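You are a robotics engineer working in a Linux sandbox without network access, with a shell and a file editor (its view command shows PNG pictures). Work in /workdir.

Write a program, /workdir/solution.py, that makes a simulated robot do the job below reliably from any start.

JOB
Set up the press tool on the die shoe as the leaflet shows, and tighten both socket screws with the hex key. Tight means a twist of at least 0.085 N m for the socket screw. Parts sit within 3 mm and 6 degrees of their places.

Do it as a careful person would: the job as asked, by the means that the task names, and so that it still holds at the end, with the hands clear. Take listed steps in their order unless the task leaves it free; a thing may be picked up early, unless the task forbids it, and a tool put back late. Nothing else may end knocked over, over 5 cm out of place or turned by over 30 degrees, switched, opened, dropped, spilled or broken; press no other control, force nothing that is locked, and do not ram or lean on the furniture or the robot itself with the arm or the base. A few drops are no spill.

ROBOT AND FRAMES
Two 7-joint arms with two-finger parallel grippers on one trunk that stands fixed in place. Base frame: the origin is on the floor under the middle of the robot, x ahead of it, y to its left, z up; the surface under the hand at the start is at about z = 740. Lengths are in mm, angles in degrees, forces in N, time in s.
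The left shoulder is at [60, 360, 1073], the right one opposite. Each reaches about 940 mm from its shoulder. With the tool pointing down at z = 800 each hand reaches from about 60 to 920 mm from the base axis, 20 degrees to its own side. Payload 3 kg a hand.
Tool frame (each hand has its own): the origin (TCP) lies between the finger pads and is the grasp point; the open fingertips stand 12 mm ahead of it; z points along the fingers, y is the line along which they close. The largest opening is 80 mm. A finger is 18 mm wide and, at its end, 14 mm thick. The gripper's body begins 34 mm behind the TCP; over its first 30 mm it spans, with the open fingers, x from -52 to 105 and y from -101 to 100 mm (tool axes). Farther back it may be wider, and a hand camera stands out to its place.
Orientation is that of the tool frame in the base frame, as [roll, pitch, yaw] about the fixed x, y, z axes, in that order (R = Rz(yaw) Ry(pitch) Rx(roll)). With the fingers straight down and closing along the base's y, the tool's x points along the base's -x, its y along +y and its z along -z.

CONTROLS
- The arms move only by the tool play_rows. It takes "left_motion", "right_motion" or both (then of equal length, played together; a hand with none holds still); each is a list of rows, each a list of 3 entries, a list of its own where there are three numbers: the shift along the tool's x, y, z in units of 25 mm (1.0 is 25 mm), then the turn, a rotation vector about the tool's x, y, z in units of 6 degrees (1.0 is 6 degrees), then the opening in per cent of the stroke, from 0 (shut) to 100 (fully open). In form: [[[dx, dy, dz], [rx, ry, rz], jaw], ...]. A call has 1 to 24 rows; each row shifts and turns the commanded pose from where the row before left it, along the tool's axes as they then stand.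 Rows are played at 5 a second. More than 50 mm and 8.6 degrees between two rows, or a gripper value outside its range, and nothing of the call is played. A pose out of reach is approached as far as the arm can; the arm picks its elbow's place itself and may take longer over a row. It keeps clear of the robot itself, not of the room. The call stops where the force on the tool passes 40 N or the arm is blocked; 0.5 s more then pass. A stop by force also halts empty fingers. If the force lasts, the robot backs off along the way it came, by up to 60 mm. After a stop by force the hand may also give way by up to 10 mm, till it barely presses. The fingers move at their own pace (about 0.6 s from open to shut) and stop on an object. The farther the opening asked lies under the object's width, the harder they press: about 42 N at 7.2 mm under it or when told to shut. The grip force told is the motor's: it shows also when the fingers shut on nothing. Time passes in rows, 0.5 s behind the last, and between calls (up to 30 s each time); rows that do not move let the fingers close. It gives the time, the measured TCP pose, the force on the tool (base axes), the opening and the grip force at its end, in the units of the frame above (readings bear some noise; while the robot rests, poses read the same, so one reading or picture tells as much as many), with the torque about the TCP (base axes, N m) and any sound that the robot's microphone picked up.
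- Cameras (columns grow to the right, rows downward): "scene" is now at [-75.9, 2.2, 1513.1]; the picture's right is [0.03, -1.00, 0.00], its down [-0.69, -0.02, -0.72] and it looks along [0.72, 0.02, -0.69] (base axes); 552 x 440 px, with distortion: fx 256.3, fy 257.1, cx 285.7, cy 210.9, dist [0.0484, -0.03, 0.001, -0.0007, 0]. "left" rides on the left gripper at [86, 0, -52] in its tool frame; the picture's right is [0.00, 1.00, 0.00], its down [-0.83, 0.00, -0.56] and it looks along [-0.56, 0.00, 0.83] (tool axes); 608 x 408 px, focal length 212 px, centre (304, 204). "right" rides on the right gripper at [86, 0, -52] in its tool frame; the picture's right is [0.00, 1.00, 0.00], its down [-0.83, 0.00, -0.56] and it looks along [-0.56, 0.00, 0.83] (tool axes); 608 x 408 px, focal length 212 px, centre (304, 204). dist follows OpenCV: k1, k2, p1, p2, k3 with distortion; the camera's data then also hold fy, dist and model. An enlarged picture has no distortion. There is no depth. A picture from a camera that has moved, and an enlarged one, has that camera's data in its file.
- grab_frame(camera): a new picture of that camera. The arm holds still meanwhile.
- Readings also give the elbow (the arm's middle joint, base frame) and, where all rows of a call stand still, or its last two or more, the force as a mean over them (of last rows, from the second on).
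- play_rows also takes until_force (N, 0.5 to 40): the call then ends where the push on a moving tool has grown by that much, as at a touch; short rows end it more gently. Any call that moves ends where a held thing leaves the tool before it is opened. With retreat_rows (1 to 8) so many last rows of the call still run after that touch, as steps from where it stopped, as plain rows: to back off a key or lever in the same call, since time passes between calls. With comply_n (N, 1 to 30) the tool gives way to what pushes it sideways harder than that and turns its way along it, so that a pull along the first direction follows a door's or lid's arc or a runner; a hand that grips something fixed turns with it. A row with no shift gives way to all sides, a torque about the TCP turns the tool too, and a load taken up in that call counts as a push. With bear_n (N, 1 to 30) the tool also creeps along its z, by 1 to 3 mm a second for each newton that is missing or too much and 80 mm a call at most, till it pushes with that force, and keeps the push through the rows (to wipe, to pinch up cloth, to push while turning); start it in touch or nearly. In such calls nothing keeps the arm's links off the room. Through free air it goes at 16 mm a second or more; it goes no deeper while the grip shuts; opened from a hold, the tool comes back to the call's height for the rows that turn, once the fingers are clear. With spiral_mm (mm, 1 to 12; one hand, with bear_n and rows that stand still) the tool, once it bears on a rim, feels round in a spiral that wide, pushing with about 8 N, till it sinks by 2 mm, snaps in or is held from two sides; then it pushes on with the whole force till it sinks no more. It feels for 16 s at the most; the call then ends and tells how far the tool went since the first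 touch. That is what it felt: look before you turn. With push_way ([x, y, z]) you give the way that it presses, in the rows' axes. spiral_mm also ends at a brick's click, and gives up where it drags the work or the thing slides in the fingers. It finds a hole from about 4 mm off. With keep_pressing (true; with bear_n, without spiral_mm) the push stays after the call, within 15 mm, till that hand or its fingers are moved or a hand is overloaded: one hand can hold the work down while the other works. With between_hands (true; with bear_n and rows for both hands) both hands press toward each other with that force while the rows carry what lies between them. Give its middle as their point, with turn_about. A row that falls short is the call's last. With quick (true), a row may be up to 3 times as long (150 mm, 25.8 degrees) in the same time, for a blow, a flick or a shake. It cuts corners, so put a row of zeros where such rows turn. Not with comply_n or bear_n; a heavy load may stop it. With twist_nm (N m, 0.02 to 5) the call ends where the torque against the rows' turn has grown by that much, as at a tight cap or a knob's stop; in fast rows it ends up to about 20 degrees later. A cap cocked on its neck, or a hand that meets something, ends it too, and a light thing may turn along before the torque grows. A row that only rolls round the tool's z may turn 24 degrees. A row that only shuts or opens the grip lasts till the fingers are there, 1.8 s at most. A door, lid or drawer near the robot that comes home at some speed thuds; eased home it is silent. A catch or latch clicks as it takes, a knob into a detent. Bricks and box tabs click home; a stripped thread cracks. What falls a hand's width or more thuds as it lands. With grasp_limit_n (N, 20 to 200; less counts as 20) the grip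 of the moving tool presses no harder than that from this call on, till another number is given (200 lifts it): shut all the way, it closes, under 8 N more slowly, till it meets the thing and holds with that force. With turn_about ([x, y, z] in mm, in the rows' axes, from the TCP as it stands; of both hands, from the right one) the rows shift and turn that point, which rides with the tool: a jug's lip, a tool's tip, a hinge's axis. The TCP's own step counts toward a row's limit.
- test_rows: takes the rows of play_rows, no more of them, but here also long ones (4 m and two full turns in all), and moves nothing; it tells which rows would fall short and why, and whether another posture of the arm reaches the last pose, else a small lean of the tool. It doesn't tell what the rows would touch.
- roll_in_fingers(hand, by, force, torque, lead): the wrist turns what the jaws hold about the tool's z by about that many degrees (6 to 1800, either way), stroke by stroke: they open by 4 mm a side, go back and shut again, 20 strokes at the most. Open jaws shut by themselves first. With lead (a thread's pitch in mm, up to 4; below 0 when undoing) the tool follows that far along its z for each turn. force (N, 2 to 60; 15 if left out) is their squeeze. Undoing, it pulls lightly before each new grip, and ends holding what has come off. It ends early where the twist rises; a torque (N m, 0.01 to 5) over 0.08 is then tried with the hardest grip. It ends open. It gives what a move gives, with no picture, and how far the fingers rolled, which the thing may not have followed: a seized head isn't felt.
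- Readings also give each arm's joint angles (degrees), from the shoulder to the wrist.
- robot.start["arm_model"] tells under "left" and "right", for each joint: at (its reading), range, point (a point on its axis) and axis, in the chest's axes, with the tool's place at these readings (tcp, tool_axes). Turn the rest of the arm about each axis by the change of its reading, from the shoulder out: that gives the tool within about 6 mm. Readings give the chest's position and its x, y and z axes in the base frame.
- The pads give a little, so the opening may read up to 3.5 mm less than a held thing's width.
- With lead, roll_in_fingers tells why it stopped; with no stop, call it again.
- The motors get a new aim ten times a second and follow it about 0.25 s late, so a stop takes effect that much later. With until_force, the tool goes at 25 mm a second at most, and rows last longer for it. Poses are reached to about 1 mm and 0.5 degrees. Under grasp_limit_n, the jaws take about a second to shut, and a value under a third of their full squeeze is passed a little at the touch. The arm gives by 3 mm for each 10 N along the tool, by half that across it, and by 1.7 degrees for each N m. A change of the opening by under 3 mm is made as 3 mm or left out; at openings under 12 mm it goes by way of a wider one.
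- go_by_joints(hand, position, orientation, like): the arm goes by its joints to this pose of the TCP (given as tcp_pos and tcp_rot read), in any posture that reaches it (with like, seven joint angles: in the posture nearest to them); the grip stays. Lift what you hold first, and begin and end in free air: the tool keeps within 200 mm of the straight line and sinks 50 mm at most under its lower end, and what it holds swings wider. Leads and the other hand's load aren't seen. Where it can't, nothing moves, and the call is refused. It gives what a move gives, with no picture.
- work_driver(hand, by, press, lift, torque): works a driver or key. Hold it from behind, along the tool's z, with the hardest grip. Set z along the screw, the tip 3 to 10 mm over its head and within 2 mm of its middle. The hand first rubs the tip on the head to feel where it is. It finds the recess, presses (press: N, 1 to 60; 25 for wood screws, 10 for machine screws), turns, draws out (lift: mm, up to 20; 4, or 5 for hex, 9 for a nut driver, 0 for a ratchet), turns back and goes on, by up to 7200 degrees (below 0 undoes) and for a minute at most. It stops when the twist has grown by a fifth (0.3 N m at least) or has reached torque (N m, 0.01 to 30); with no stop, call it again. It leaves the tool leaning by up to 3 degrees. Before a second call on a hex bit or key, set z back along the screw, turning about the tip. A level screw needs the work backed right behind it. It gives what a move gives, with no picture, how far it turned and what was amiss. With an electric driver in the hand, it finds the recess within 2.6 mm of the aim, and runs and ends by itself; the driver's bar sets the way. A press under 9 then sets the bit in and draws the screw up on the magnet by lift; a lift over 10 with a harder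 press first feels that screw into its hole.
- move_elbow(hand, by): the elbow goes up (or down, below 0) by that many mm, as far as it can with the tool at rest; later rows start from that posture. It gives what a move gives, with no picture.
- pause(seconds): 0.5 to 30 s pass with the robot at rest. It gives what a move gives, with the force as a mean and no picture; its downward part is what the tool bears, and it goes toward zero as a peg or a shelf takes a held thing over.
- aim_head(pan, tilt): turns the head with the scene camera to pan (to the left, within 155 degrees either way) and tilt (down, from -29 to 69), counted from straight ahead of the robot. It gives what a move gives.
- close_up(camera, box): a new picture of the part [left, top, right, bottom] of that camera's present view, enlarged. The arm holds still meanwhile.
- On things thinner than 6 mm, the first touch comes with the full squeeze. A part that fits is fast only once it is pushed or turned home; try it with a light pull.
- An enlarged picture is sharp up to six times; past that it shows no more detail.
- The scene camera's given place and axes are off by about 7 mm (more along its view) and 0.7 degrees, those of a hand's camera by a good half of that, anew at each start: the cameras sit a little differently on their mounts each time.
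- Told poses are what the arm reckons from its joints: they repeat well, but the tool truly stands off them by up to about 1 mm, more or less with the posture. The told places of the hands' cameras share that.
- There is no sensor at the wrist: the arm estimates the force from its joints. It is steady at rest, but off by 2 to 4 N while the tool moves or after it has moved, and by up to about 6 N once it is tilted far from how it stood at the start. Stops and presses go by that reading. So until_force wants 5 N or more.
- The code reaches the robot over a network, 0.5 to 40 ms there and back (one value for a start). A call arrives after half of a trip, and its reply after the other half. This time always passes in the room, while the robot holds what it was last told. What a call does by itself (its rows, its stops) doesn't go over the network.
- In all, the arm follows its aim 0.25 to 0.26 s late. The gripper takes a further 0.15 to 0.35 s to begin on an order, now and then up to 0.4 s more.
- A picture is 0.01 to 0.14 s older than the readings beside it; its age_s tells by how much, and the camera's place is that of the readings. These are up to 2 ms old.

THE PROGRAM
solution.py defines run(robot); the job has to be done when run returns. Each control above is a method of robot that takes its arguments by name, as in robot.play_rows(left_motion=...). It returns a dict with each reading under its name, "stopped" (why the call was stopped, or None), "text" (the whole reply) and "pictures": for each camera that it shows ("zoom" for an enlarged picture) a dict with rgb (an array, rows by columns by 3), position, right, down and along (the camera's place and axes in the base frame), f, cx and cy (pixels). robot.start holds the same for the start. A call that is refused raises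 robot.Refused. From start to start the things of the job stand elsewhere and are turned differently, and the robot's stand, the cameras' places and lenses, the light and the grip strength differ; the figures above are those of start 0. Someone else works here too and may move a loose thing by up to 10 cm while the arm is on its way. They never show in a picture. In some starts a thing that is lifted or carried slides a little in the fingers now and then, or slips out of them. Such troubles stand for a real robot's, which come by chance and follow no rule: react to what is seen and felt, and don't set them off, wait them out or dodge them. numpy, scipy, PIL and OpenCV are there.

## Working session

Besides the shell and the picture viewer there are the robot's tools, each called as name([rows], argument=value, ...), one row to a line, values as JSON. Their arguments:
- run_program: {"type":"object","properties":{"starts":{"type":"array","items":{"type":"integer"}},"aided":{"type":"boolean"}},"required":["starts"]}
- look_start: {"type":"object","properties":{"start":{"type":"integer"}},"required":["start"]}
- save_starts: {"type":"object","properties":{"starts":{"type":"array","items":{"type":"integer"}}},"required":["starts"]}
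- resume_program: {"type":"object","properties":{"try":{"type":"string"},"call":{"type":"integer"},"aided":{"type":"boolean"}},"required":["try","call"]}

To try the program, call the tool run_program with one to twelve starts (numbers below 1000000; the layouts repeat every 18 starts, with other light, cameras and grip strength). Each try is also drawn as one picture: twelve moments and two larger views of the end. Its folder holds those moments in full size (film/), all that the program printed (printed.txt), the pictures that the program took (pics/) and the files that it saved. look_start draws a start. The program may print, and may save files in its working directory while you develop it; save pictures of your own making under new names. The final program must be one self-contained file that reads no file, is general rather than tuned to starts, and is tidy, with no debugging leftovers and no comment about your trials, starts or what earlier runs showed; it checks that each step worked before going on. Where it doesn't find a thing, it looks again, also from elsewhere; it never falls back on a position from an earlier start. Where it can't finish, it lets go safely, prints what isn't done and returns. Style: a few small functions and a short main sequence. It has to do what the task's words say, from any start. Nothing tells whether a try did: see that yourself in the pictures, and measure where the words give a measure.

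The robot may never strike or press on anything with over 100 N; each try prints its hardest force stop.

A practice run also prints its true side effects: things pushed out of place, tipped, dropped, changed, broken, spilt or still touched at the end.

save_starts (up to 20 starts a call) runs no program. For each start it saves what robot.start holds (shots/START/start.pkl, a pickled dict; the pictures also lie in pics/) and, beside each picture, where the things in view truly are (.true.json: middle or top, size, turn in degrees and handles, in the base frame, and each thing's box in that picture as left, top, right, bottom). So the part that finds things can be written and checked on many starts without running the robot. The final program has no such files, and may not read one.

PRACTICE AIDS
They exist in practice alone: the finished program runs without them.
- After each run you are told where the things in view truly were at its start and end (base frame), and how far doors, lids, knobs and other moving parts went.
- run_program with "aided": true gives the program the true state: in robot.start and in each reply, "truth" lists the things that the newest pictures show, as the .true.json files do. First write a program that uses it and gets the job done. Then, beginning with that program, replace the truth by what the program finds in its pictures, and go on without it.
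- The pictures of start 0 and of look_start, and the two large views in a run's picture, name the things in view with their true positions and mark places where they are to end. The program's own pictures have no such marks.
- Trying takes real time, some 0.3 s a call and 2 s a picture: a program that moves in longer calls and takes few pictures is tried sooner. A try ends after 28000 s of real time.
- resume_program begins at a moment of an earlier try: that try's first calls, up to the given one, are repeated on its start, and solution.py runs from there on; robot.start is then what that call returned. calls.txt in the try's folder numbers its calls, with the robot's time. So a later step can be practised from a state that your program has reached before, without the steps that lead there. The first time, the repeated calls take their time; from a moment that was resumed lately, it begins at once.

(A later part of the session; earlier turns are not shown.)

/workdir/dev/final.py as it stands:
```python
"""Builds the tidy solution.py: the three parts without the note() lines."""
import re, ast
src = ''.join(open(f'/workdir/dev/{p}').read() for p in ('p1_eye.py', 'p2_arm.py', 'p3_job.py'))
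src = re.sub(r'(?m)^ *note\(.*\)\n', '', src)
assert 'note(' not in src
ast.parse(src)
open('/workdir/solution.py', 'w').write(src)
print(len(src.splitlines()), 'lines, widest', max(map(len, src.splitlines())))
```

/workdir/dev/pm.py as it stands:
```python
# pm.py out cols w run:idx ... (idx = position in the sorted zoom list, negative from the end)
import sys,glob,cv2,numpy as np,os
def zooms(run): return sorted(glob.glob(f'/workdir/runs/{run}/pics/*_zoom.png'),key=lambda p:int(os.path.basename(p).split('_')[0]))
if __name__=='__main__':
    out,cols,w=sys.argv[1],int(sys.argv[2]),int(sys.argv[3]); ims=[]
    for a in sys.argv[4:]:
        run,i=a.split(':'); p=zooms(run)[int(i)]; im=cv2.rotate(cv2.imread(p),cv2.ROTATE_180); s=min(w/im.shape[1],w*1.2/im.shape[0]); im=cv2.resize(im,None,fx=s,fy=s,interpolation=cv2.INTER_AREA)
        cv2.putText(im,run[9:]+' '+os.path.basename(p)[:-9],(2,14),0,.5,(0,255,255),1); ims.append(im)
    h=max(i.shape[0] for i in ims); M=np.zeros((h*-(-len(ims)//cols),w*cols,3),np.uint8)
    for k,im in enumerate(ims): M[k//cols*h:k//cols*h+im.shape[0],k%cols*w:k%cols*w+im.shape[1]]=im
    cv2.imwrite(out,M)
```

```bash
cd /workdir; cat dev/p2_arm.py; sed -n 255,345p dev/p3_job.py; sed -n 500,700p dev/p3_job.py
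```

```text
# ---- Moving

class Arm:
    """An arm with its hand camera. Moves are given for its tip: the TCP, or the foot of what it holds."""

    def __init__(self, robot, side):
        self.robot, self.side, self.sign = robot, side, 1 if side == 'left' else -1
        self.mount, self.twist = np.array([86.4, 0., -52.]), np.eye(3)
        self.tip, self.tilt, self.held, self.load, self.shoe = np.zeros(3), 0., 0., (0., 0.), np.full(4, np.inf)
        self.read(robot.start)
        self.jaw = min(80., self.width)

    def read(self, reply):
        self.pos = np.array(reply[self.side + '_tcp_pos'], float)
        self.rot = Rotation.from_euler('xyz', reply[self.side + '_tcp_rot'], degrees=True).as_matrix()
        self.width, self.joints = reply[self.side + '_gripper_width'], np.array(reply[self.side + '_joint angles'])
        self.yaw = self.wrap(np.degrees(np.arctan2(-self.rot[0, 1], self.rot[1, 1])))

    @property
    def point(self):
        return self.pos + self.rot @ self.tip

    def wrap(self, yaw):
        """The same yaw, as near as can be to the middle of the wrist's range."""
        return (yaw + 45 * self.sign + 180) % 360 - 180 - 45 * self.sign

    def turns_to(self, yaw):
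        return abs(self.wrap(yaw) + 45 * self.sign) <= 140

    def outward(self, point):
        return np.r_[point[:2] - [60, 360 * self.sign], 0]

    def lean(self, point, below=0.):
        """How far the tool has to lean outward for a tip, so far below the TCP, to reach the point."""
        length = 210 + below
        reach = np.sqrt(max(0, 719 ** 2 - (point[2] + length - 1073) ** 2)) + 85
        return np.degrees(np.clip((np.linalg.norm(self.outward(point)) - reach) / length, 0, .7))

    def reaches(self, point):
        out = self.outward(point)
        return self.lean(point) < 6 and abs(out[1]) < 1.3 * out[0]

    def site(self, x, y, z):
        """A point given from the middle of the shoe's top, as this arm has measured the shoe."""
        return self.shoe[:3] + turn([0, 0, self.shoe[3] - 90]) @ [x, y, z]

    def play(self, rows, **options):
        """Plays the rows and tells whether they ran to their end."""
        rows = [[list(np.divide(shift, 25)), list(np.divide(spin, 6)), self.jaw / .8] for shift, spin in rows]
        for i in range(0, len(rows), 24):
            reply = self.robot.play_rows(**{self.side + '_motion': rows[i:i + 24]}, **options)
            self.read(reply)
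            if self.width < self.held - 3:
                self.held, self.tip = 0., np.zeros(3)
                raise Trouble('it slipped out of the fingers')
            if reply['stopped']:
                return False
        return True

    def stay(self, count, **options):
        return self.play([(0 * UP, 0 * UP)] * count, **options)

    def through(self, points, yaw, tilt=0.):
        """Rows that take the tip through the points while the hand turns evenly to the yaw, the tilt and the lean needed."""
        first, last = self.angles(), self.angles(points[-1], yaw, tilt)
        pos, rot, rows = self.pos, self.rot, []
        for point, angles in zip(points, np.linspace(first, last, len(points) + 1)[1:]):
            aim = turn(angles[2:]) @ down(*angles[:2])
            shift = np.round(rot.T @ (point - aim @ self.tip - pos), 1)
            spin = np.round(Rotation.from_matrix(rot.T @ aim).as_rotvec(degrees=True), 1)
            pos, rot = pos + rot @ shift, rot @ turn(spin)
            rows.append((shift, spin))
        return rows

    def angles(self, goal=None, yaw=0., tilt=0.):
        """The hand's yaw, tilt and lean (a rotation vector): at a goal, or as it stands."""
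        if goal is None:
            lean = Rotation.from_matrix(self.rot @ down(self.yaw, self.tilt).T)
            return np.r_[self.yaw, self.tilt, lean.as_rotvec(degrees=True)]
        out = self.outward(goal)
        return np.r_[yaw, tilt, np.cross(out, UP) / np.linalg.norm(out) * self.lean(goal, self.tip[2]) * (tilt == 0)]

    def rows(self, goal, yaw, tilt, step):
        swing = np.linalg.norm(self.angles(goal, yaw, tilt) - self.angles())
        count = max(1, np.linalg.norm(goal - self.point) / step, swing / 6.5)
        return self.through(np.linspace(self.point, goal, int(np.ceil(count)) + 1)[1:], yaw, tilt)

    def move(self, goal, yaw=None, tilt=0., step=35.):
        """Goes straight to the goal through free air."""
        goal, yaw = np.array(goal, float), self.yaw if yaw is None else self.wrap(yaw)
        for _ in range(3):
            rows = self.rows(goal, yaw, tilt, step) + [(0 * UP, 0 * UP)]
            self.tilt = tilt
            if not self.play(rows) or np.linalg.norm(self.point - goal) < 1.5:
                break
        if np.linalg.norm(self.point - goal) > 10:
            raise Trouble(f'the {self.side} arm did not get to {goal.round()}')

    def lower(self, goal, force=6., step=5.):
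        """Goes slowly toward the goal till it touches, and tells how far above the goal it ended."""
        self.play(self.rows(np.array(goal, float), self.yaw, self.tilt, step), until_force=force)
        return self.point[2] - goal[2]

    def rub(self, level):
        """Moves the tip round in small circles under a light push to find a hole. Tells whether it has sunk under the level."""
        corners = [0 * UP] + [turn([0, 0, angle])[:, 0] for angle in range(0, 361, 60)] + [0 * UP] * 3
        for radius in 1.5, 2.5, 1, 2, 3:
            if self.point[2] > level:
                self.play([(radius * shift, 0 * UP) for shift in np.diff(corners, axis=0)], bear_n=4)
                note('rub', radius, self.point - level * UP)
        self.stay(3, bear_n=3, comply_n=2)
        return self.point[2] < level

    def unwind(self):
        """Brings the joints back to an easy posture at the same pose if the shoulder has wound up."""
        out = self.outward(self.pos)
        bearing = -self.sign * np.degrees(np.arctan2(out[1], out[0]))
        if abs(self.joints[0] - bearing) > 75 and not self.held:
            note('unwind', self.joints)
            self.rise(CLEAR + 170)
            angles = list(Rotation.from_matrix(self.rot).as_euler('xyz', degrees=True))
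            like = [bearing, 20, 0, 110, 0, 60, bearing + self.sign * self.yaw]
            with suppress(self.robot.Refused):
                self.read(self.robot.go_by_joints(hand=self.side, position=list(self.pos), orientation=angles, like=like))
            note('unwound', self.joints)

    def rise(self, height, step=35.):
        if self.point[2] < height - 2:
            self.move([*self.point[:2], height], tilt=self.tilt, step=step)

    def clear(self, point):
        """How high the TCP has to be here to pass over everything and to turn in front of the leaflet."""
        return np.clip(BENCH + 35 + 1.73 * (point[0] - self.shoe[0]), CLEAR, CLEAR + 120)

    def travel(self, goal, yaw, height=0.):
        """Goes up to the height, or as high as the hand has to be, then across and on to the goal."""
        height = max(height, self.clear(self.pos) - self.tip[2], self.clear(goal) - self.tip[2])
        self.rise(height)
        self.move([*goal[:2], max(height, goal[2])], yaw)
        if goal[2] < height:
            self.move(goal, yaw)

    def grip(self, opening):
        self.jaw, self.held = float(opening), 0.
        if opening:
            self.tip = np.zeros(3)
        self.stay(2)

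    def look(self, centre=None, half=20.):
        """A picture of the box round the centre, or the whole picture."""
        lens = np.array([[0., 1., 0.], [-.8266, 0., -.5628], [-.5628, 0., .8266]]).T
        camera = View(None, self.pos + self.rot @ self.mount, self.rot @ lens @ self.twist, 212., [304, 204])
        box = [0, 0, 608, 408]
        if centre is not None:
            corners = np.clip(camera.project(centre + half * (np.indices((2, 2, 2)).reshape(3, -1).T * 2 - 1)), 0, box[2:])
            box = np.r_[np.floor(corners.min(0)), np.ceil(corners.max(0))] if np.ptp(corners, axis=0).min() > 15 else box
        picture = self.robot.close_up(camera=self.side, box=[int(b) for b in box])['pictures']['zoom']
        axes = np.stack([picture['right'], picture['down'], picture['along']], 1)
        return View(picture['rgb'], camera.pos, axes @ self.twist, picture['f'], [picture['cx'], picture['cy']])

    def in_hand(self, view):
        """The view as from a hand that points straight down at the origin, as it stands now."""
        level = down() @ self.rot.T
        return [View(view.rgb, level @ (view.pos - self.pos), level @ view.axes, view.f, view.centre)]


def calibrate(arm, shoe):
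    """Measures the shoe, and how the hand camera sits on its mount, from five sides."""
    shots = []
    for x, y, z, yaw in (-20, 40, 150, 0), (0, 0, 110, -70), (10, -30, 80, 0), (-35, 0, 130, 90), (20, 0, 70, 90):
        arm.move(shoe[:3] + [x, -y * arm.sign, z], -yaw * arm.sign)
        shots.append((arm.look(shoe[:3] + [15, 0, 0], np.array([35, 72, 0])), arm.rot))

    def views(x):
        return [View(v.rgb, v.pos + rot @ x[:3], v.axes @ turn(x[3:6]), v.f, v.centre) for v, rot in shots]

    def holes(pose):
        return pose[:3] + (SHOE_HOLES * [1, 1, 0]) @ turn([0, 0, pose[3]]).T

    def misses(x):
        return np.ravel([(v.project(holes(x[6:])) - pixels) * 150 / v.f for v, pixels in zip(views(x), seen)])

    pattern = SHOE._replace(grain=1.4, edges=SHOE.edges[(abs(SHOE.edges[:, :2] + [0, 5]) < [70, 45]).all(1)])
    x = np.r_[np.zeros(6), shoe[:4]]
    for span in 14, 3, 1:
        seen = [v.project(holes(fit([v], pattern, np.r_[x[6:], 0], [span, span, span / 2, 1, 0])[0])) for v in views(x)]
        x = least_squares(lambda x: np.r_[misses(x), 3 * (x[8] - shoe[2])], x, loss='soft_l1', f_scale=.3).x
    if misses(x).std() > .6:
        raise Trouble(f'the {arm.side} camera could not measure the shoe')
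    arm.mount, arm.twist, arm.shoe = arm.mount + x[:3], arm.twist @ turn(x[3:6]), x[6:]
    note('cal', arm.side, x, misses(x).std())


def hand(opening):
    """Fingers, body and camera as boxes: from x, to x, half width, height of the underside over the TCP."""
    return np.array([[-9, 9, opening / 2 + 15, -12], [-11, 11, opening / 2 + 27, 10], [-25, 25, 103, 33],
                     [-52, -25, 17, 45], [70, 112, 15, 30], [25, 85, 8, 66]])


def gaps(origin, yaw, boxes, points):
    """How far each of the ground's points is beside each box, and how far under it."""
    back, front, side, under = boxes.T
    x, y, z = ((points - origin) @ down(yaw)).T[:, :, None]
    return np.maximum(np.maximum(back - x, x - front), abs(y) - side), z + under


def room(points, tcp, yaw, opening):
    """The least gap between the hand and the ground's points."""
    return np.maximum(*gaps(tcp, yaw, hand(opening), points[points[:, 2] > tcp[2] - 9])).min(initial=99)
        arm.rise(CLEAR + 20)

    def take(self, arm, thing, grasps):
        """Lowers the open hand round the thing, in another way if it meets something, and grips."""
        height, tried = arm.pos[2], []
        for tcp, yaw, opening in grasps:
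            if len(tried) > 3 or any(np.linalg.norm(tcp - t) < 1 and opening > o - 8 for t, o in tried):
                continue
            note('grasp', arm.side, tcp, yaw, opening)
            tried.append((tcp, opening))
            arm.jaw = opening
            if abs(arm.wrap(yaw) - arm.yaw) > 12:
                arm.rise(arm.clear(tcp))
            arm.move([*tcp[:2], arm.pos[2]], yaw)
            short = arm.lower(tcp, 8)
            note('short %.1f' % short)
            if short < max(3, thing.part.hold - 3 if thing.part in PLATES else thing.lying * thing.part.shape.width / 2 - 1.5):
                break
            arm.rise(height)
        else:
            if thing.lying or thing.part in PLATES:
                self.mirages += [thing] * thing.lying
                self.drag(arm, thing)
            raise Trouble(f'the fingers meet something beside the {thing.part.name}')
        arm.grip(0)
        length, width = thing.part.shape[:2]
        if arm.width < (2 if thing.lying else max(2, opening - 20)):
            self.mirages.append(thing)
            raise Trouble(f'the fingers did not get the {thing.part.name}')
        arm.held = min(arm.width, 4.5) if thing.lying else arm.width
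        arm.load = np.maximum(width, length * (np.ones(2) if thing.lying else abs(axis_of(thing.pose) @ arm.rot)[:2])) / 2
        centred = thing.upright or thing.part is SHANK_PLATE    # by the groove in the pads
        arm.tip = arm.rot.T @ (2 * thing.pose[:3] - thing.top - arm.pos) * [not centred, 0, 1]

    def pick(self, part, takers):
        """Finds a loose part of the kind and grips it. Returns the arm and the thing as it lies."""
        def effort(arm, thing):
            passing = 100 * takers.get(self.other(arm), 10) if thing.lying else 1000 * (arm not in takers)
            spot = thing.top - thing.lying * thing.neck * axis_of(thing.pose)
            return np.linalg.norm(arm.outward(spot)) + (passing if arm.reaches(spot) else 5000)

        for thing in self.candidates(part):
            arm = self.use(min(self.arms, key=lambda arm: effort(arm, thing)))
            self.things = [t for t in self.things if t is not thing]
            for _, yaw, arm.jaw in self.grasps(arm, thing)[:1]:
                thing = self.inspect(arm, thing, yaw, thing.top[2] + 50)
                if thing.part.name == part.name and thing.score > (LIKELY if thing.lying or part is SHANK_PLATE else SURE):
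                    if thing.upright and part.sunk:
                        self.emptied.append(np.r_[thing.pose[:2], BOARD])
                    self.take(arm, thing, self.grasps(arm, thing))
                    return arm, thing
                self.things += [thing] * int(thing.score > SURE)
        raise Failure(f'the {part.name} is not in sight')

    def carry(self, arm, goal, yaw, sag=0.):
        """Takes what the hand holds to over the goal, low over the ground. The way to the shoe leads by the open bench."""
        ground, yaw, front = self.obstacles(), arm.wrap(yaw), np.r_[min(goal[0], arm.shoe[0] - 100), goal[1:]]
        if (abs(arm.point[:2] - arm.shoe[:2]) < (25, 75)).all():    # the way from the shoe keeps off the bench's edge
            corners = np.vstack([arm.point, np.r_[min(arm.point[0], goal[0]), (arm.point + 3 * goal)[1:] / 4], goal])
        else:
            corners = np.vstack([ground.route(arm.point, front, min(arm.load) + 18, arm.shoe), goal])
        marks = np.r_[0, np.linalg.norm(np.diff(corners[:, :2], axis=0), axis=1).cumsum()]
        count = int(max(marks[-1] / 16, np.linalg.norm(arm.angles(goal, yaw) - arm.angles()) / 6)) + 2
        path = np.stack([np.interp(np.linspace(0, marks[-1], count), marks, values) for values in corners.T], 1)
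        lean = max(arm.lean(point, arm.tip[2]) for point in corners)
        boxes = np.vstack([hand(arm.width) - [arm.tip[0], arm.tip[0], 0, 2 * lean - arm.tip[2]], [-arm.load[0], *arm.load, -sag]])
        for point, heading in zip(path, np.linspace(arm.yaw, yaw, count)):
            beside, under = gaps(point, heading, boxes, ground.around(point, (150, 150), 3).reshape(-1, 3))
            point[2] += 9 - under[beside < 10].min()
        ahead = np.arange(count) - np.arange(count)[:, None]
        path[:, 2] = (path[:, 2] - np.maximum(0, np.maximum(22 * (ahead - 1), -8 * (ahead + 1)))).max(1)
        note('carry', corners[:, :2].round().tolist(), (path[:, 2] - ground.at(path)).round().astype(int).tolist())
        arm.rise(path[0, 2], 7)
        if arm.point[2] > path[0, 2] + 8:
            arm.lower(path[0], 10)
        if not arm.play(arm.through(path[1:], yaw)):
            raise Trouble('the hand met something on its way')

    def set_down(self, arm, thing):
        """Puts what the hand holds on the free bench in front of the shoe, where both arms reach it."""
        spot = arm.site(-142, 0, BENCH - SHOE_TOP)
        square = 90 * round((arm.yaw - thing.pose[3]) / 90) - 90 * (thing.part is FALLEN_KEY)
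        yaw = square if thing.lying else headings(arm, thing.part)[-1]
        self.carry(arm, spot, yaw, 0 if thing.upright else abs(axis_of(thing.pose)[2]) * thing.part.shape.length / 2)
        arm.lower(spot + 8 * UP)
        arm.lower(spot - 3 * UP, 5, 2)
        note('set down', arm.point)
        self.things.append(Thing(thing.part, np.r_[arm.point + thing.top - thing.pose[:3], 90, 90 * thing.upright], 1.))
        self.lost = None if thing.upright else arm.point
        arm.grip(min(80, arm.width + 14))
        arm.rise(CLEAR + 20)
                arm.move(arm.point - off * [1, 1, 0], step=2)
                self.insert(arm, part, x, y)
            else:
                self.press(arm, thing)
        raise Failure(f'the {part.name} does not go home')

    def let_go(self):
        """Puts down whatever the hands hold and lifts them clear. Notes where to look for it."""
        self.lost = self.busy.pos
        for arm in self.other(self.busy), self.busy:
            with suppress(Trouble):
                if arm.held:
                    arm.travel(arm.site(-135, 40 * arm.sign, CLEAR - SHOE_TOP), arm.yaw)
                    arm.lower(np.r_[arm.point[:2], BENCH - 3], 5)
                    self.lost = arm.point
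            with suppress(Trouble):
                if arm.jaw == 0:
                    arm.grip(min(80, arm.width + 12))
                    arm.rise(arm.pos[2] + 30)
                arm.rise(CLEAR + 20)

    @contextmanager
    def attempt(self, part):
        """Lets go safely if what is tried with the part goes wrong."""
        try:
            yield
        except Trouble as trouble:
            print(f'{part.name}: {trouble}; looking again')
            self.let_go()

    def install(self, part, x, y):
        leans = {arm: arm.lean(arm.site(x, y, part.mouth), part.shape.height) for arm in self.arms}
        takers = {arm: lean for arm, lean in leans.items() if lean <= max(min(leans.values()), 8 if part is SCREW else 2.5)}
        self.mirages, self.emptied, near = [], [], False
        for _ in range(17):
            with self.attempt(part):
                thing = near and self.seated(self.busy if self.busy in takers else self.other(self.busy), part, x, y)
                if thing:
                    self.things = [t for t in self.things if np.linalg.norm(t.top - thing.top) > 10]
                    self.built, self.lost = self.built + [thing], None
                    return
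                try:
                    self.insert(self.fetch(part, takers), part, x, y)
                    self.lost = self.busy.pos
                finally:
                    near |= np.linalg.norm((self.busy.pos - self.busy.site(x, y, 0))[:2]) < 30
        raise Failure(f'the {part.name} could not be fitted')

    def find_tip(self, arm):
        """Measures where the key's tip hangs, as it can swing and slide between the pads. Returns the picture.
        The tip has to hang beside its hole: it doesn't show against a dark one."""
        view = arm.look(arm.pos + arm.rot @ [0, 0, 52], np.array([30, 30, 58]))
        pose, match = fit(arm.in_hand(view), KEY_TIP, np.r_[down() @ arm.tip * [1, 0, 1], 0, 90], [14, 1, 5, 0, 0])
        note('tip', down() @ pose[:3], '%.2f' % match)
        if match > .5 and abs(pose[1]) < 1.5:
            arm.tip = down() @ pose[:3]
        return view

    def draw_out(self, arm, height):
        """Lifts the key out of a socket. It binds while it is twisted, so it is eased back into its play first.
        If it still sticks, it is left standing there, to be taken anew."""
        seat = arm.point
        for spin in -5, -5, -6, 15, -7:
            arm.play([(-UP / 2, spin / 2 * UP)] * 2 + [(0 * UP, 0 * UP)])
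            if arm.play(arm.rows(np.r_[arm.point[:2], height], arm.yaw, 0, 4), until_force=9):
                return
            note('binds', arm.point)
            arm.lower(seat, 15, 3)
        arm.held = 0.
        raise Trouble('the key sticks in the screw')

    def take_key(self, arm, heads):
        """Grips the key. If it has dropped into a socket, sets it upright there and draws it out."""
        self.fetch(HANDLE, {arm: 0}).tip[2] += 87
        for head in heads:
            if np.linalg.norm(arm.point - head) < 25:
                arm.move([*head[:2], arm.point[2]], step=3)
                self.draw_out(arm, head[2] + 19)

    def stroke(self, arm, head):
        """Sets the key into the screw head and turns it by up to four flats. Returns the head's place and whether it resisted."""
        out = arm.outward(head)
        start = np.degrees(np.arctan2(out[1], out[0])) + 170
        if abs(arm.point[:2] - arm.shoe[:2]).max() > 60:
            self.carry(arm, head, start)
        beside = head + np.r_[(arm.shoe[:2] - head[:2]) / 4, 17]
        arm.travel(beside, start, beside[2] if np.linalg.norm(arm.point[:2] - head[:2]) < 9 else SHOE_TOP + 105)
        pose, match = fit([self.find_tip(arm)], above(SCREW.shape, 24.5), standing(SCREW, head), [2, 2, 0, 0, 0])
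        note('head', pose[:2] - head[:2], '%.2f' % match)
        head = pose[:3] + 15 * UP if match > SURE else head
        arm.move(head + 6 * UP)
        arm.lower(head - 10 * UP, 5, 3)
        if abs(arm.tip[0]) > 1:    # it hangs askew: turn it about its tip till it drops in, then ease off and set it upright
            arm.play(arm.rows(arm.point, arm.yaw - 68, 0, 9), bear_n=5, twist_nm=.3)
            arm.tip[0] = 0
            arm.play(arm.rows(np.r_[head[:2], arm.point[2]], arm.yaw + 7, 0, 1))
        resisted = not arm.play([(0 * UP, 12.3 * UP)] * round((arm.yaw - start + 246) / 12.3), bear_n=5, twist_nm=.3)
        note('stroke', '%.1f>%.1f' % (head[2] - SHOE_TOP - SOCKET, arm.point[2] - SHOE_TOP), arm.point[:2] - head[:2], resisted, '%.0f' % (start - arm.yaw), arm.width)
        depth = (head[2] - arm.point[2]) * (np.linalg.norm((head - arm.point)[:2]) < 3)
        self.draw_out(arm, head[2] + 19)
        return head - UP * max(0, depth - SOCKET), resisted and depth > SOCKET - 2

    def put_back(self, arm, home, yaw):
        """Stands the key in its holder again."""
        self.carry(arm, home, yaw)
        arm.move(home + 16 * UP + 10 * arm.rot[:, 1])
        hole, match = fit([self.find_tip(arm)], ring(HANDLE.hole), np.r_[home, 0, 0], [2.5, 2.5, 0, 0, 0])
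        note('holder', hole[:3] - home, match)
        if not self.feel(arm, HANDLE, hole[:3] if match > SURE else home, TAPS):
            raise Trouble('it does not go into its holder')
        arm.lower([*arm.point[:2], home[2] - 22], step=4)
        note('key back', arm.point - home)
        arm.grip(34)
        arm.rise(CLEAR + 60)

    def tighten(self):
        """Runs both screws down by turns, so that the shank plate stays level, and puts the key back."""
        arm, key = self.right, next(self.candidates(HANDLE), None)
        if key is None:
            raise Failure('the hex key is not in sight')
        heads, stops, i = [thing.top for thing in self.built if thing.part is SCREW], 0, 1
        for _ in range(60):
            try:
                if not arm.held:
                    self.take_key(arm, heads)
                if self.tight:
                    return self.put_back(arm, np.r_[key.pose[:2], BOARD], (key.pose[3] + 45) % 180 - 45)
                heads[i], resisted = self.stroke(arm, heads[i])
                stops = (stops + 1) * resisted
                self.tight = stops >= 4    # each screw has resisted twice in a row
                if resisted or heads[i][2] < heads[1 - i][2] - 1.2:
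                    i = 1 - i
            except Trouble as trouble:
                print(f'hex key: {trouble}; trying again')
                if not arm.held:
                    self.let_go()
        raise Failure('the hex key is not back in its holder' if self.tight else 'the screws did not get tight')


def run(robot):
    cell = Cell(robot)
    try:
        cell.find_shoe()
        for step in PLAN:
            cell.install(*step)
        cell.tighten()
        if not cell.seated(cell.right, SHANK_PLATE, 0, 0):
            raise Failure('the shank plate no longer shows at its place')
        print('The press tool is set up and both screws are tight.')
    except (Failure, Trouble, robot.Refused) as trouble:
        rest = [f'fit the {part.name}' for part, _, _ in PLAN[len(cell.built):]] + ['tighten the screws'] * (not cell.tight)
        print(f'Not finished: {trouble}. Steps left: {", ".join(rest) or "none"}.')
        cell.let_go()
    for arm in cell.arms:
        with suppress(Trouble):
            cell.park(arm)
```

```bash
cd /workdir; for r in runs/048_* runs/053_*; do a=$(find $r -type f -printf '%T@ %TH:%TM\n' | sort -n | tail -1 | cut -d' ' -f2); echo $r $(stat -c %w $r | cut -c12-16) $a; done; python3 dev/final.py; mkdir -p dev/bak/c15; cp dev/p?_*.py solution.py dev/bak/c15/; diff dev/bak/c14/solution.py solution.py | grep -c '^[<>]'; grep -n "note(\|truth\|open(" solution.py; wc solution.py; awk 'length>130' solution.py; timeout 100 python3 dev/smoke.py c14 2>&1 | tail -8
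```

```text
runs/048_start107 07:53 01:04
runs/048_start108 07:53 01:42
runs/048_start110 07:53 00:50
runs/048_start111 07:53 01:18
runs/053_start202 07:53 06:41
runs/053_start203 07:53 06:03
runs/053_start205 07:53 06:38
runs/053_start207 07:53 06:25
1165 lines, widest 130
33
 1165  8948 66209 solution.py
/tmp/oldsol.py:379: UserWarning: Gimbal lock detected. Setting third angle to zero since it is not possible to uniquely determine all angles.
  reply = self.robot.play_rows(**{self.side + '_motion': rows[i:i + 24]}, **options)
/tmp/newsol.py:379: UserWarning: Gimbal lock detected. Setting third angle to zero since it is not possible to uniquely determine all angles.
  reply = self.robot.play_rows(**{self.side + '_motion': rows[i:i + 24]}, **options)
the gauge pin does not show in the right hand; the guide pillar does not show in the right hand; 
the gauge pin does not show in the right hand; the guide pillar does not show in the right hand; 
(964,) (964,) 0.0
Not finished: the die shoe is not in sight. Steps left: fit the small die button, fit the small die button, fit the large die button, fit the gauge pin, fit the gauge pin, fit the guide pillar, fit the guide pillar, fit the stripper plate, fit the die spring, fit the die spring, fit the punch plate, fit the small punch, fit the small punch, fit the large punch, fit the shank plate, fit the socket screw, fit the socket screw, tighten the screws.
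```

run_program(starts=[700,701])

```text
start 700: the program ran to its end; ended at 1807 s after 958 calls; force stops 0; side effects: none; picture: runs/063_start700/film.png
truly, at the start (base frame, mm): large die button middle [575.0, -180.0, 778.0], turned -83.0 degrees; large punch middle [611.0, -258.0, 771.0], turned -90.0 degrees; small die button middle [576.0, -298.0, 778.0], turned 109.0 degrees; small punch middle [611.0, -148.0, 771.0], turned -90.0 degrees; small die button middle [649.0, -213.0, 778.0], turned -66.0 degrees; small punch middle [611.0, -203.0, 771.0], turned -90.0 degrees; guide pillar middle [767.0, -203.0, 800.0], turned -90.0 degrees; gauge pin middle [533.0, -313.0, 764.0], turned -90.0 degrees; die spring middle [551.0, -250.0, 781.0], turned -153.0 degrees; guide pillar middle [767.0, -258.0, 800.0], turned -90.0 degrees; gauge pin middle [611.0, -313.0, 764.0], turned -90.0 degrees; die spring middle [700.0, -193.0, 781.0], turned 120.0 degrees; stripper plate middle [653.0, 260.0, 764.0], turned -90.0 degrees; punch plate middle [570.0, 260.0, 767.0], turned -89.0 degrees; shank plate middle [738.0, 260.0, 778.0], turned -90.0 degrees; socket screw middle [689.0, -258.0, 766.0], turned -90.0 degrees
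truly, at the end (base frame, mm): large die button middle [688.0, 20.0, 766.0], turned -79.0 degrees; large punch middle [688.0, 21.0, 806.0], turned -92.0 degrees; small die button middle [688.0, 46.0, 766.0], turned 107.0 degrees; small punch middle [687.0, -5.0, 806.0], turned -92.0 degrees; small die button middle [688.0, -6.0, 766.0], turned -59.0 degrees; small punch middle [689.0, 47.0, 806.0], turned -91.0 degrees; guide pillar middle [687.0, -37.0, 800.0], turned -91.0 degrees; gauge pin middle [728.0, 65.0, 773.0], turned 180.0 degrees; die spring middle [688.0, -37.0, 798.0], turned -161.0 degrees; guide pillar middle [688.0, 79.0, 800.0], turned -90.0 degrees; gauge pin middle [728.0, -25.0, 773.0], turned 180.0 degrees; die spring middle [689.0, 79.0, 798.0], turned 121.0 degrees; stripper plate middle [688.0, 21.0, 780.0], turned -90.0 degrees; punch plate middle [688.0, 21.0, 818.0], turned -91.0 degrees; shank plate middle [688.0, 21.0, 848.0], turned -91.0 degrees; socket screw middle [687.0, -20.0, 830.0], turned -106.0 degrees
small die button: it slipped out of the fingers; looking again
small die button: the fingers did not get the small die button; looking again
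socket screw: it slipped out of the fingers; looking again
socket screw: the fingers did not get the socket screw; looking again
socket screw: the fingers did not get the socket screw; looking again
The press tool is set up and both screws are tight.

start 701: the program ran to its end; ended at 1575 s after 907 calls; force stops 0; side effects: none; picture: runs/063_start701/film.png
truly, at the start (base frame, mm): large die button middle [605.0, -158.0, 778.0], turned -90.0 degrees; large punch middle [661.0, -208.0, 771.0], turned -90.0 degrees; small die button middle [699.0, -193.0, 778.0], turned 134.0 degrees; small punch middle [661.0, -98.0, 771.0], turned -90.0 degrees; small die button middle [763.0, -179.0, 778.0], turned -3.0 degrees; small punch middle [661.0, -153.0, 771.0], turned -90.0 degrees; guide pillar middle [817.0, -153.0, 800.0], turned -90.0 degrees; gauge pin middle [583.0, -263.0, 764.0], turned -90.0 degrees; die spring middle [792.0, -93.0, 781.0], turned 9.0 degrees; guide pillar middle [817.0, -208.0, 800.0], turned -90.0 degrees; gauge pin middle [661.0, -263.0, 764.0], turned -90.0 degrees; die spring middle [616.0, -111.0, 781.0], turned -175.0 degrees; stripper plate middle [703.0, 310.0, 764.0], turned -90.0 degrees; punch plate middle [618.0, 310.0, 767.0], turned -90.0 degrees; shank plate middle [788.0, 310.0, 778.0], turned -90.0 degrees; socket screw middle [739.0, -208.0, 766.0], turned -90.0 degrees
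truly, at the end (base frame, mm): large die button middle [738.0, 70.0, 766.0], turned -90.0 degrees; large punch middle [738.0, 71.0, 806.0], turned -91.0 degrees; small die button middle [738.0, 96.0, 766.0], turned -165.0 degrees; small punch middle [738.0, 45.0, 806.0], turned -84.0 degrees; small die button middle [738.0, 44.0, 766.0], turned -82.0 degrees; small punch middle [739.0, 97.0, 806.0], turned -88.0 degrees; guide pillar middle [737.0, 12.0, 800.0], turned -86.0 degrees; gauge pin middle [778.0, 115.0, 773.0], turned 8.0 degrees; die spring middle [739.0, 128.0, 798.0], turned 21.0 degrees; guide pillar middle [739.0, 128.0, 800.0], turned -80.0 degrees; gauge pin middle [778.0, 25.0, 773.0], turned -90.0 degrees; die spring middle [737.0, 12.0, 798.0], turned -175.0 degrees; stripper plate middle [738.0, 70.0, 780.0], turned -91.0 degrees; punch plate middle [738.0, 71.0, 818.0], turned -91.0 degrees; shank plate middle [738.0, 70.0, 848.0], turned -92.0 degrees; socket screw middle [737.0, 30.0, 830.0], turned 177.0 degrees
The press tool is set up and both screws are tight.
```

```bash
cd /workdir; python3 dev/pm.py /tmp/m.png 2 600 063_start700:-1 063_start701:-1; ls runs/063_start700 runs/063_start700/film; grep -c twist runs/063_start700/calls.txt; tail -5 runs/063_start700/calls.txt | cut -c1-300
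```

```text
runs/063_start700:
calls.txt
film
film.png
pics
printed.txt
solution.py

runs/063_start700/film:
00_0s.png
01_38s.png
02_91s.png
03_165s.png
04_273s.png
05_447s.png
06_620s.png
07_852s.png
08_1115s.png
09_1373s.png
10_1611s.png
11_1807s.png
0
954 1800.5 s play_rows
955 1800.5 s close_up
956 1801.6 s play_rows
957 1805.7 s play_rows
958 1806.6 s play_rows
```

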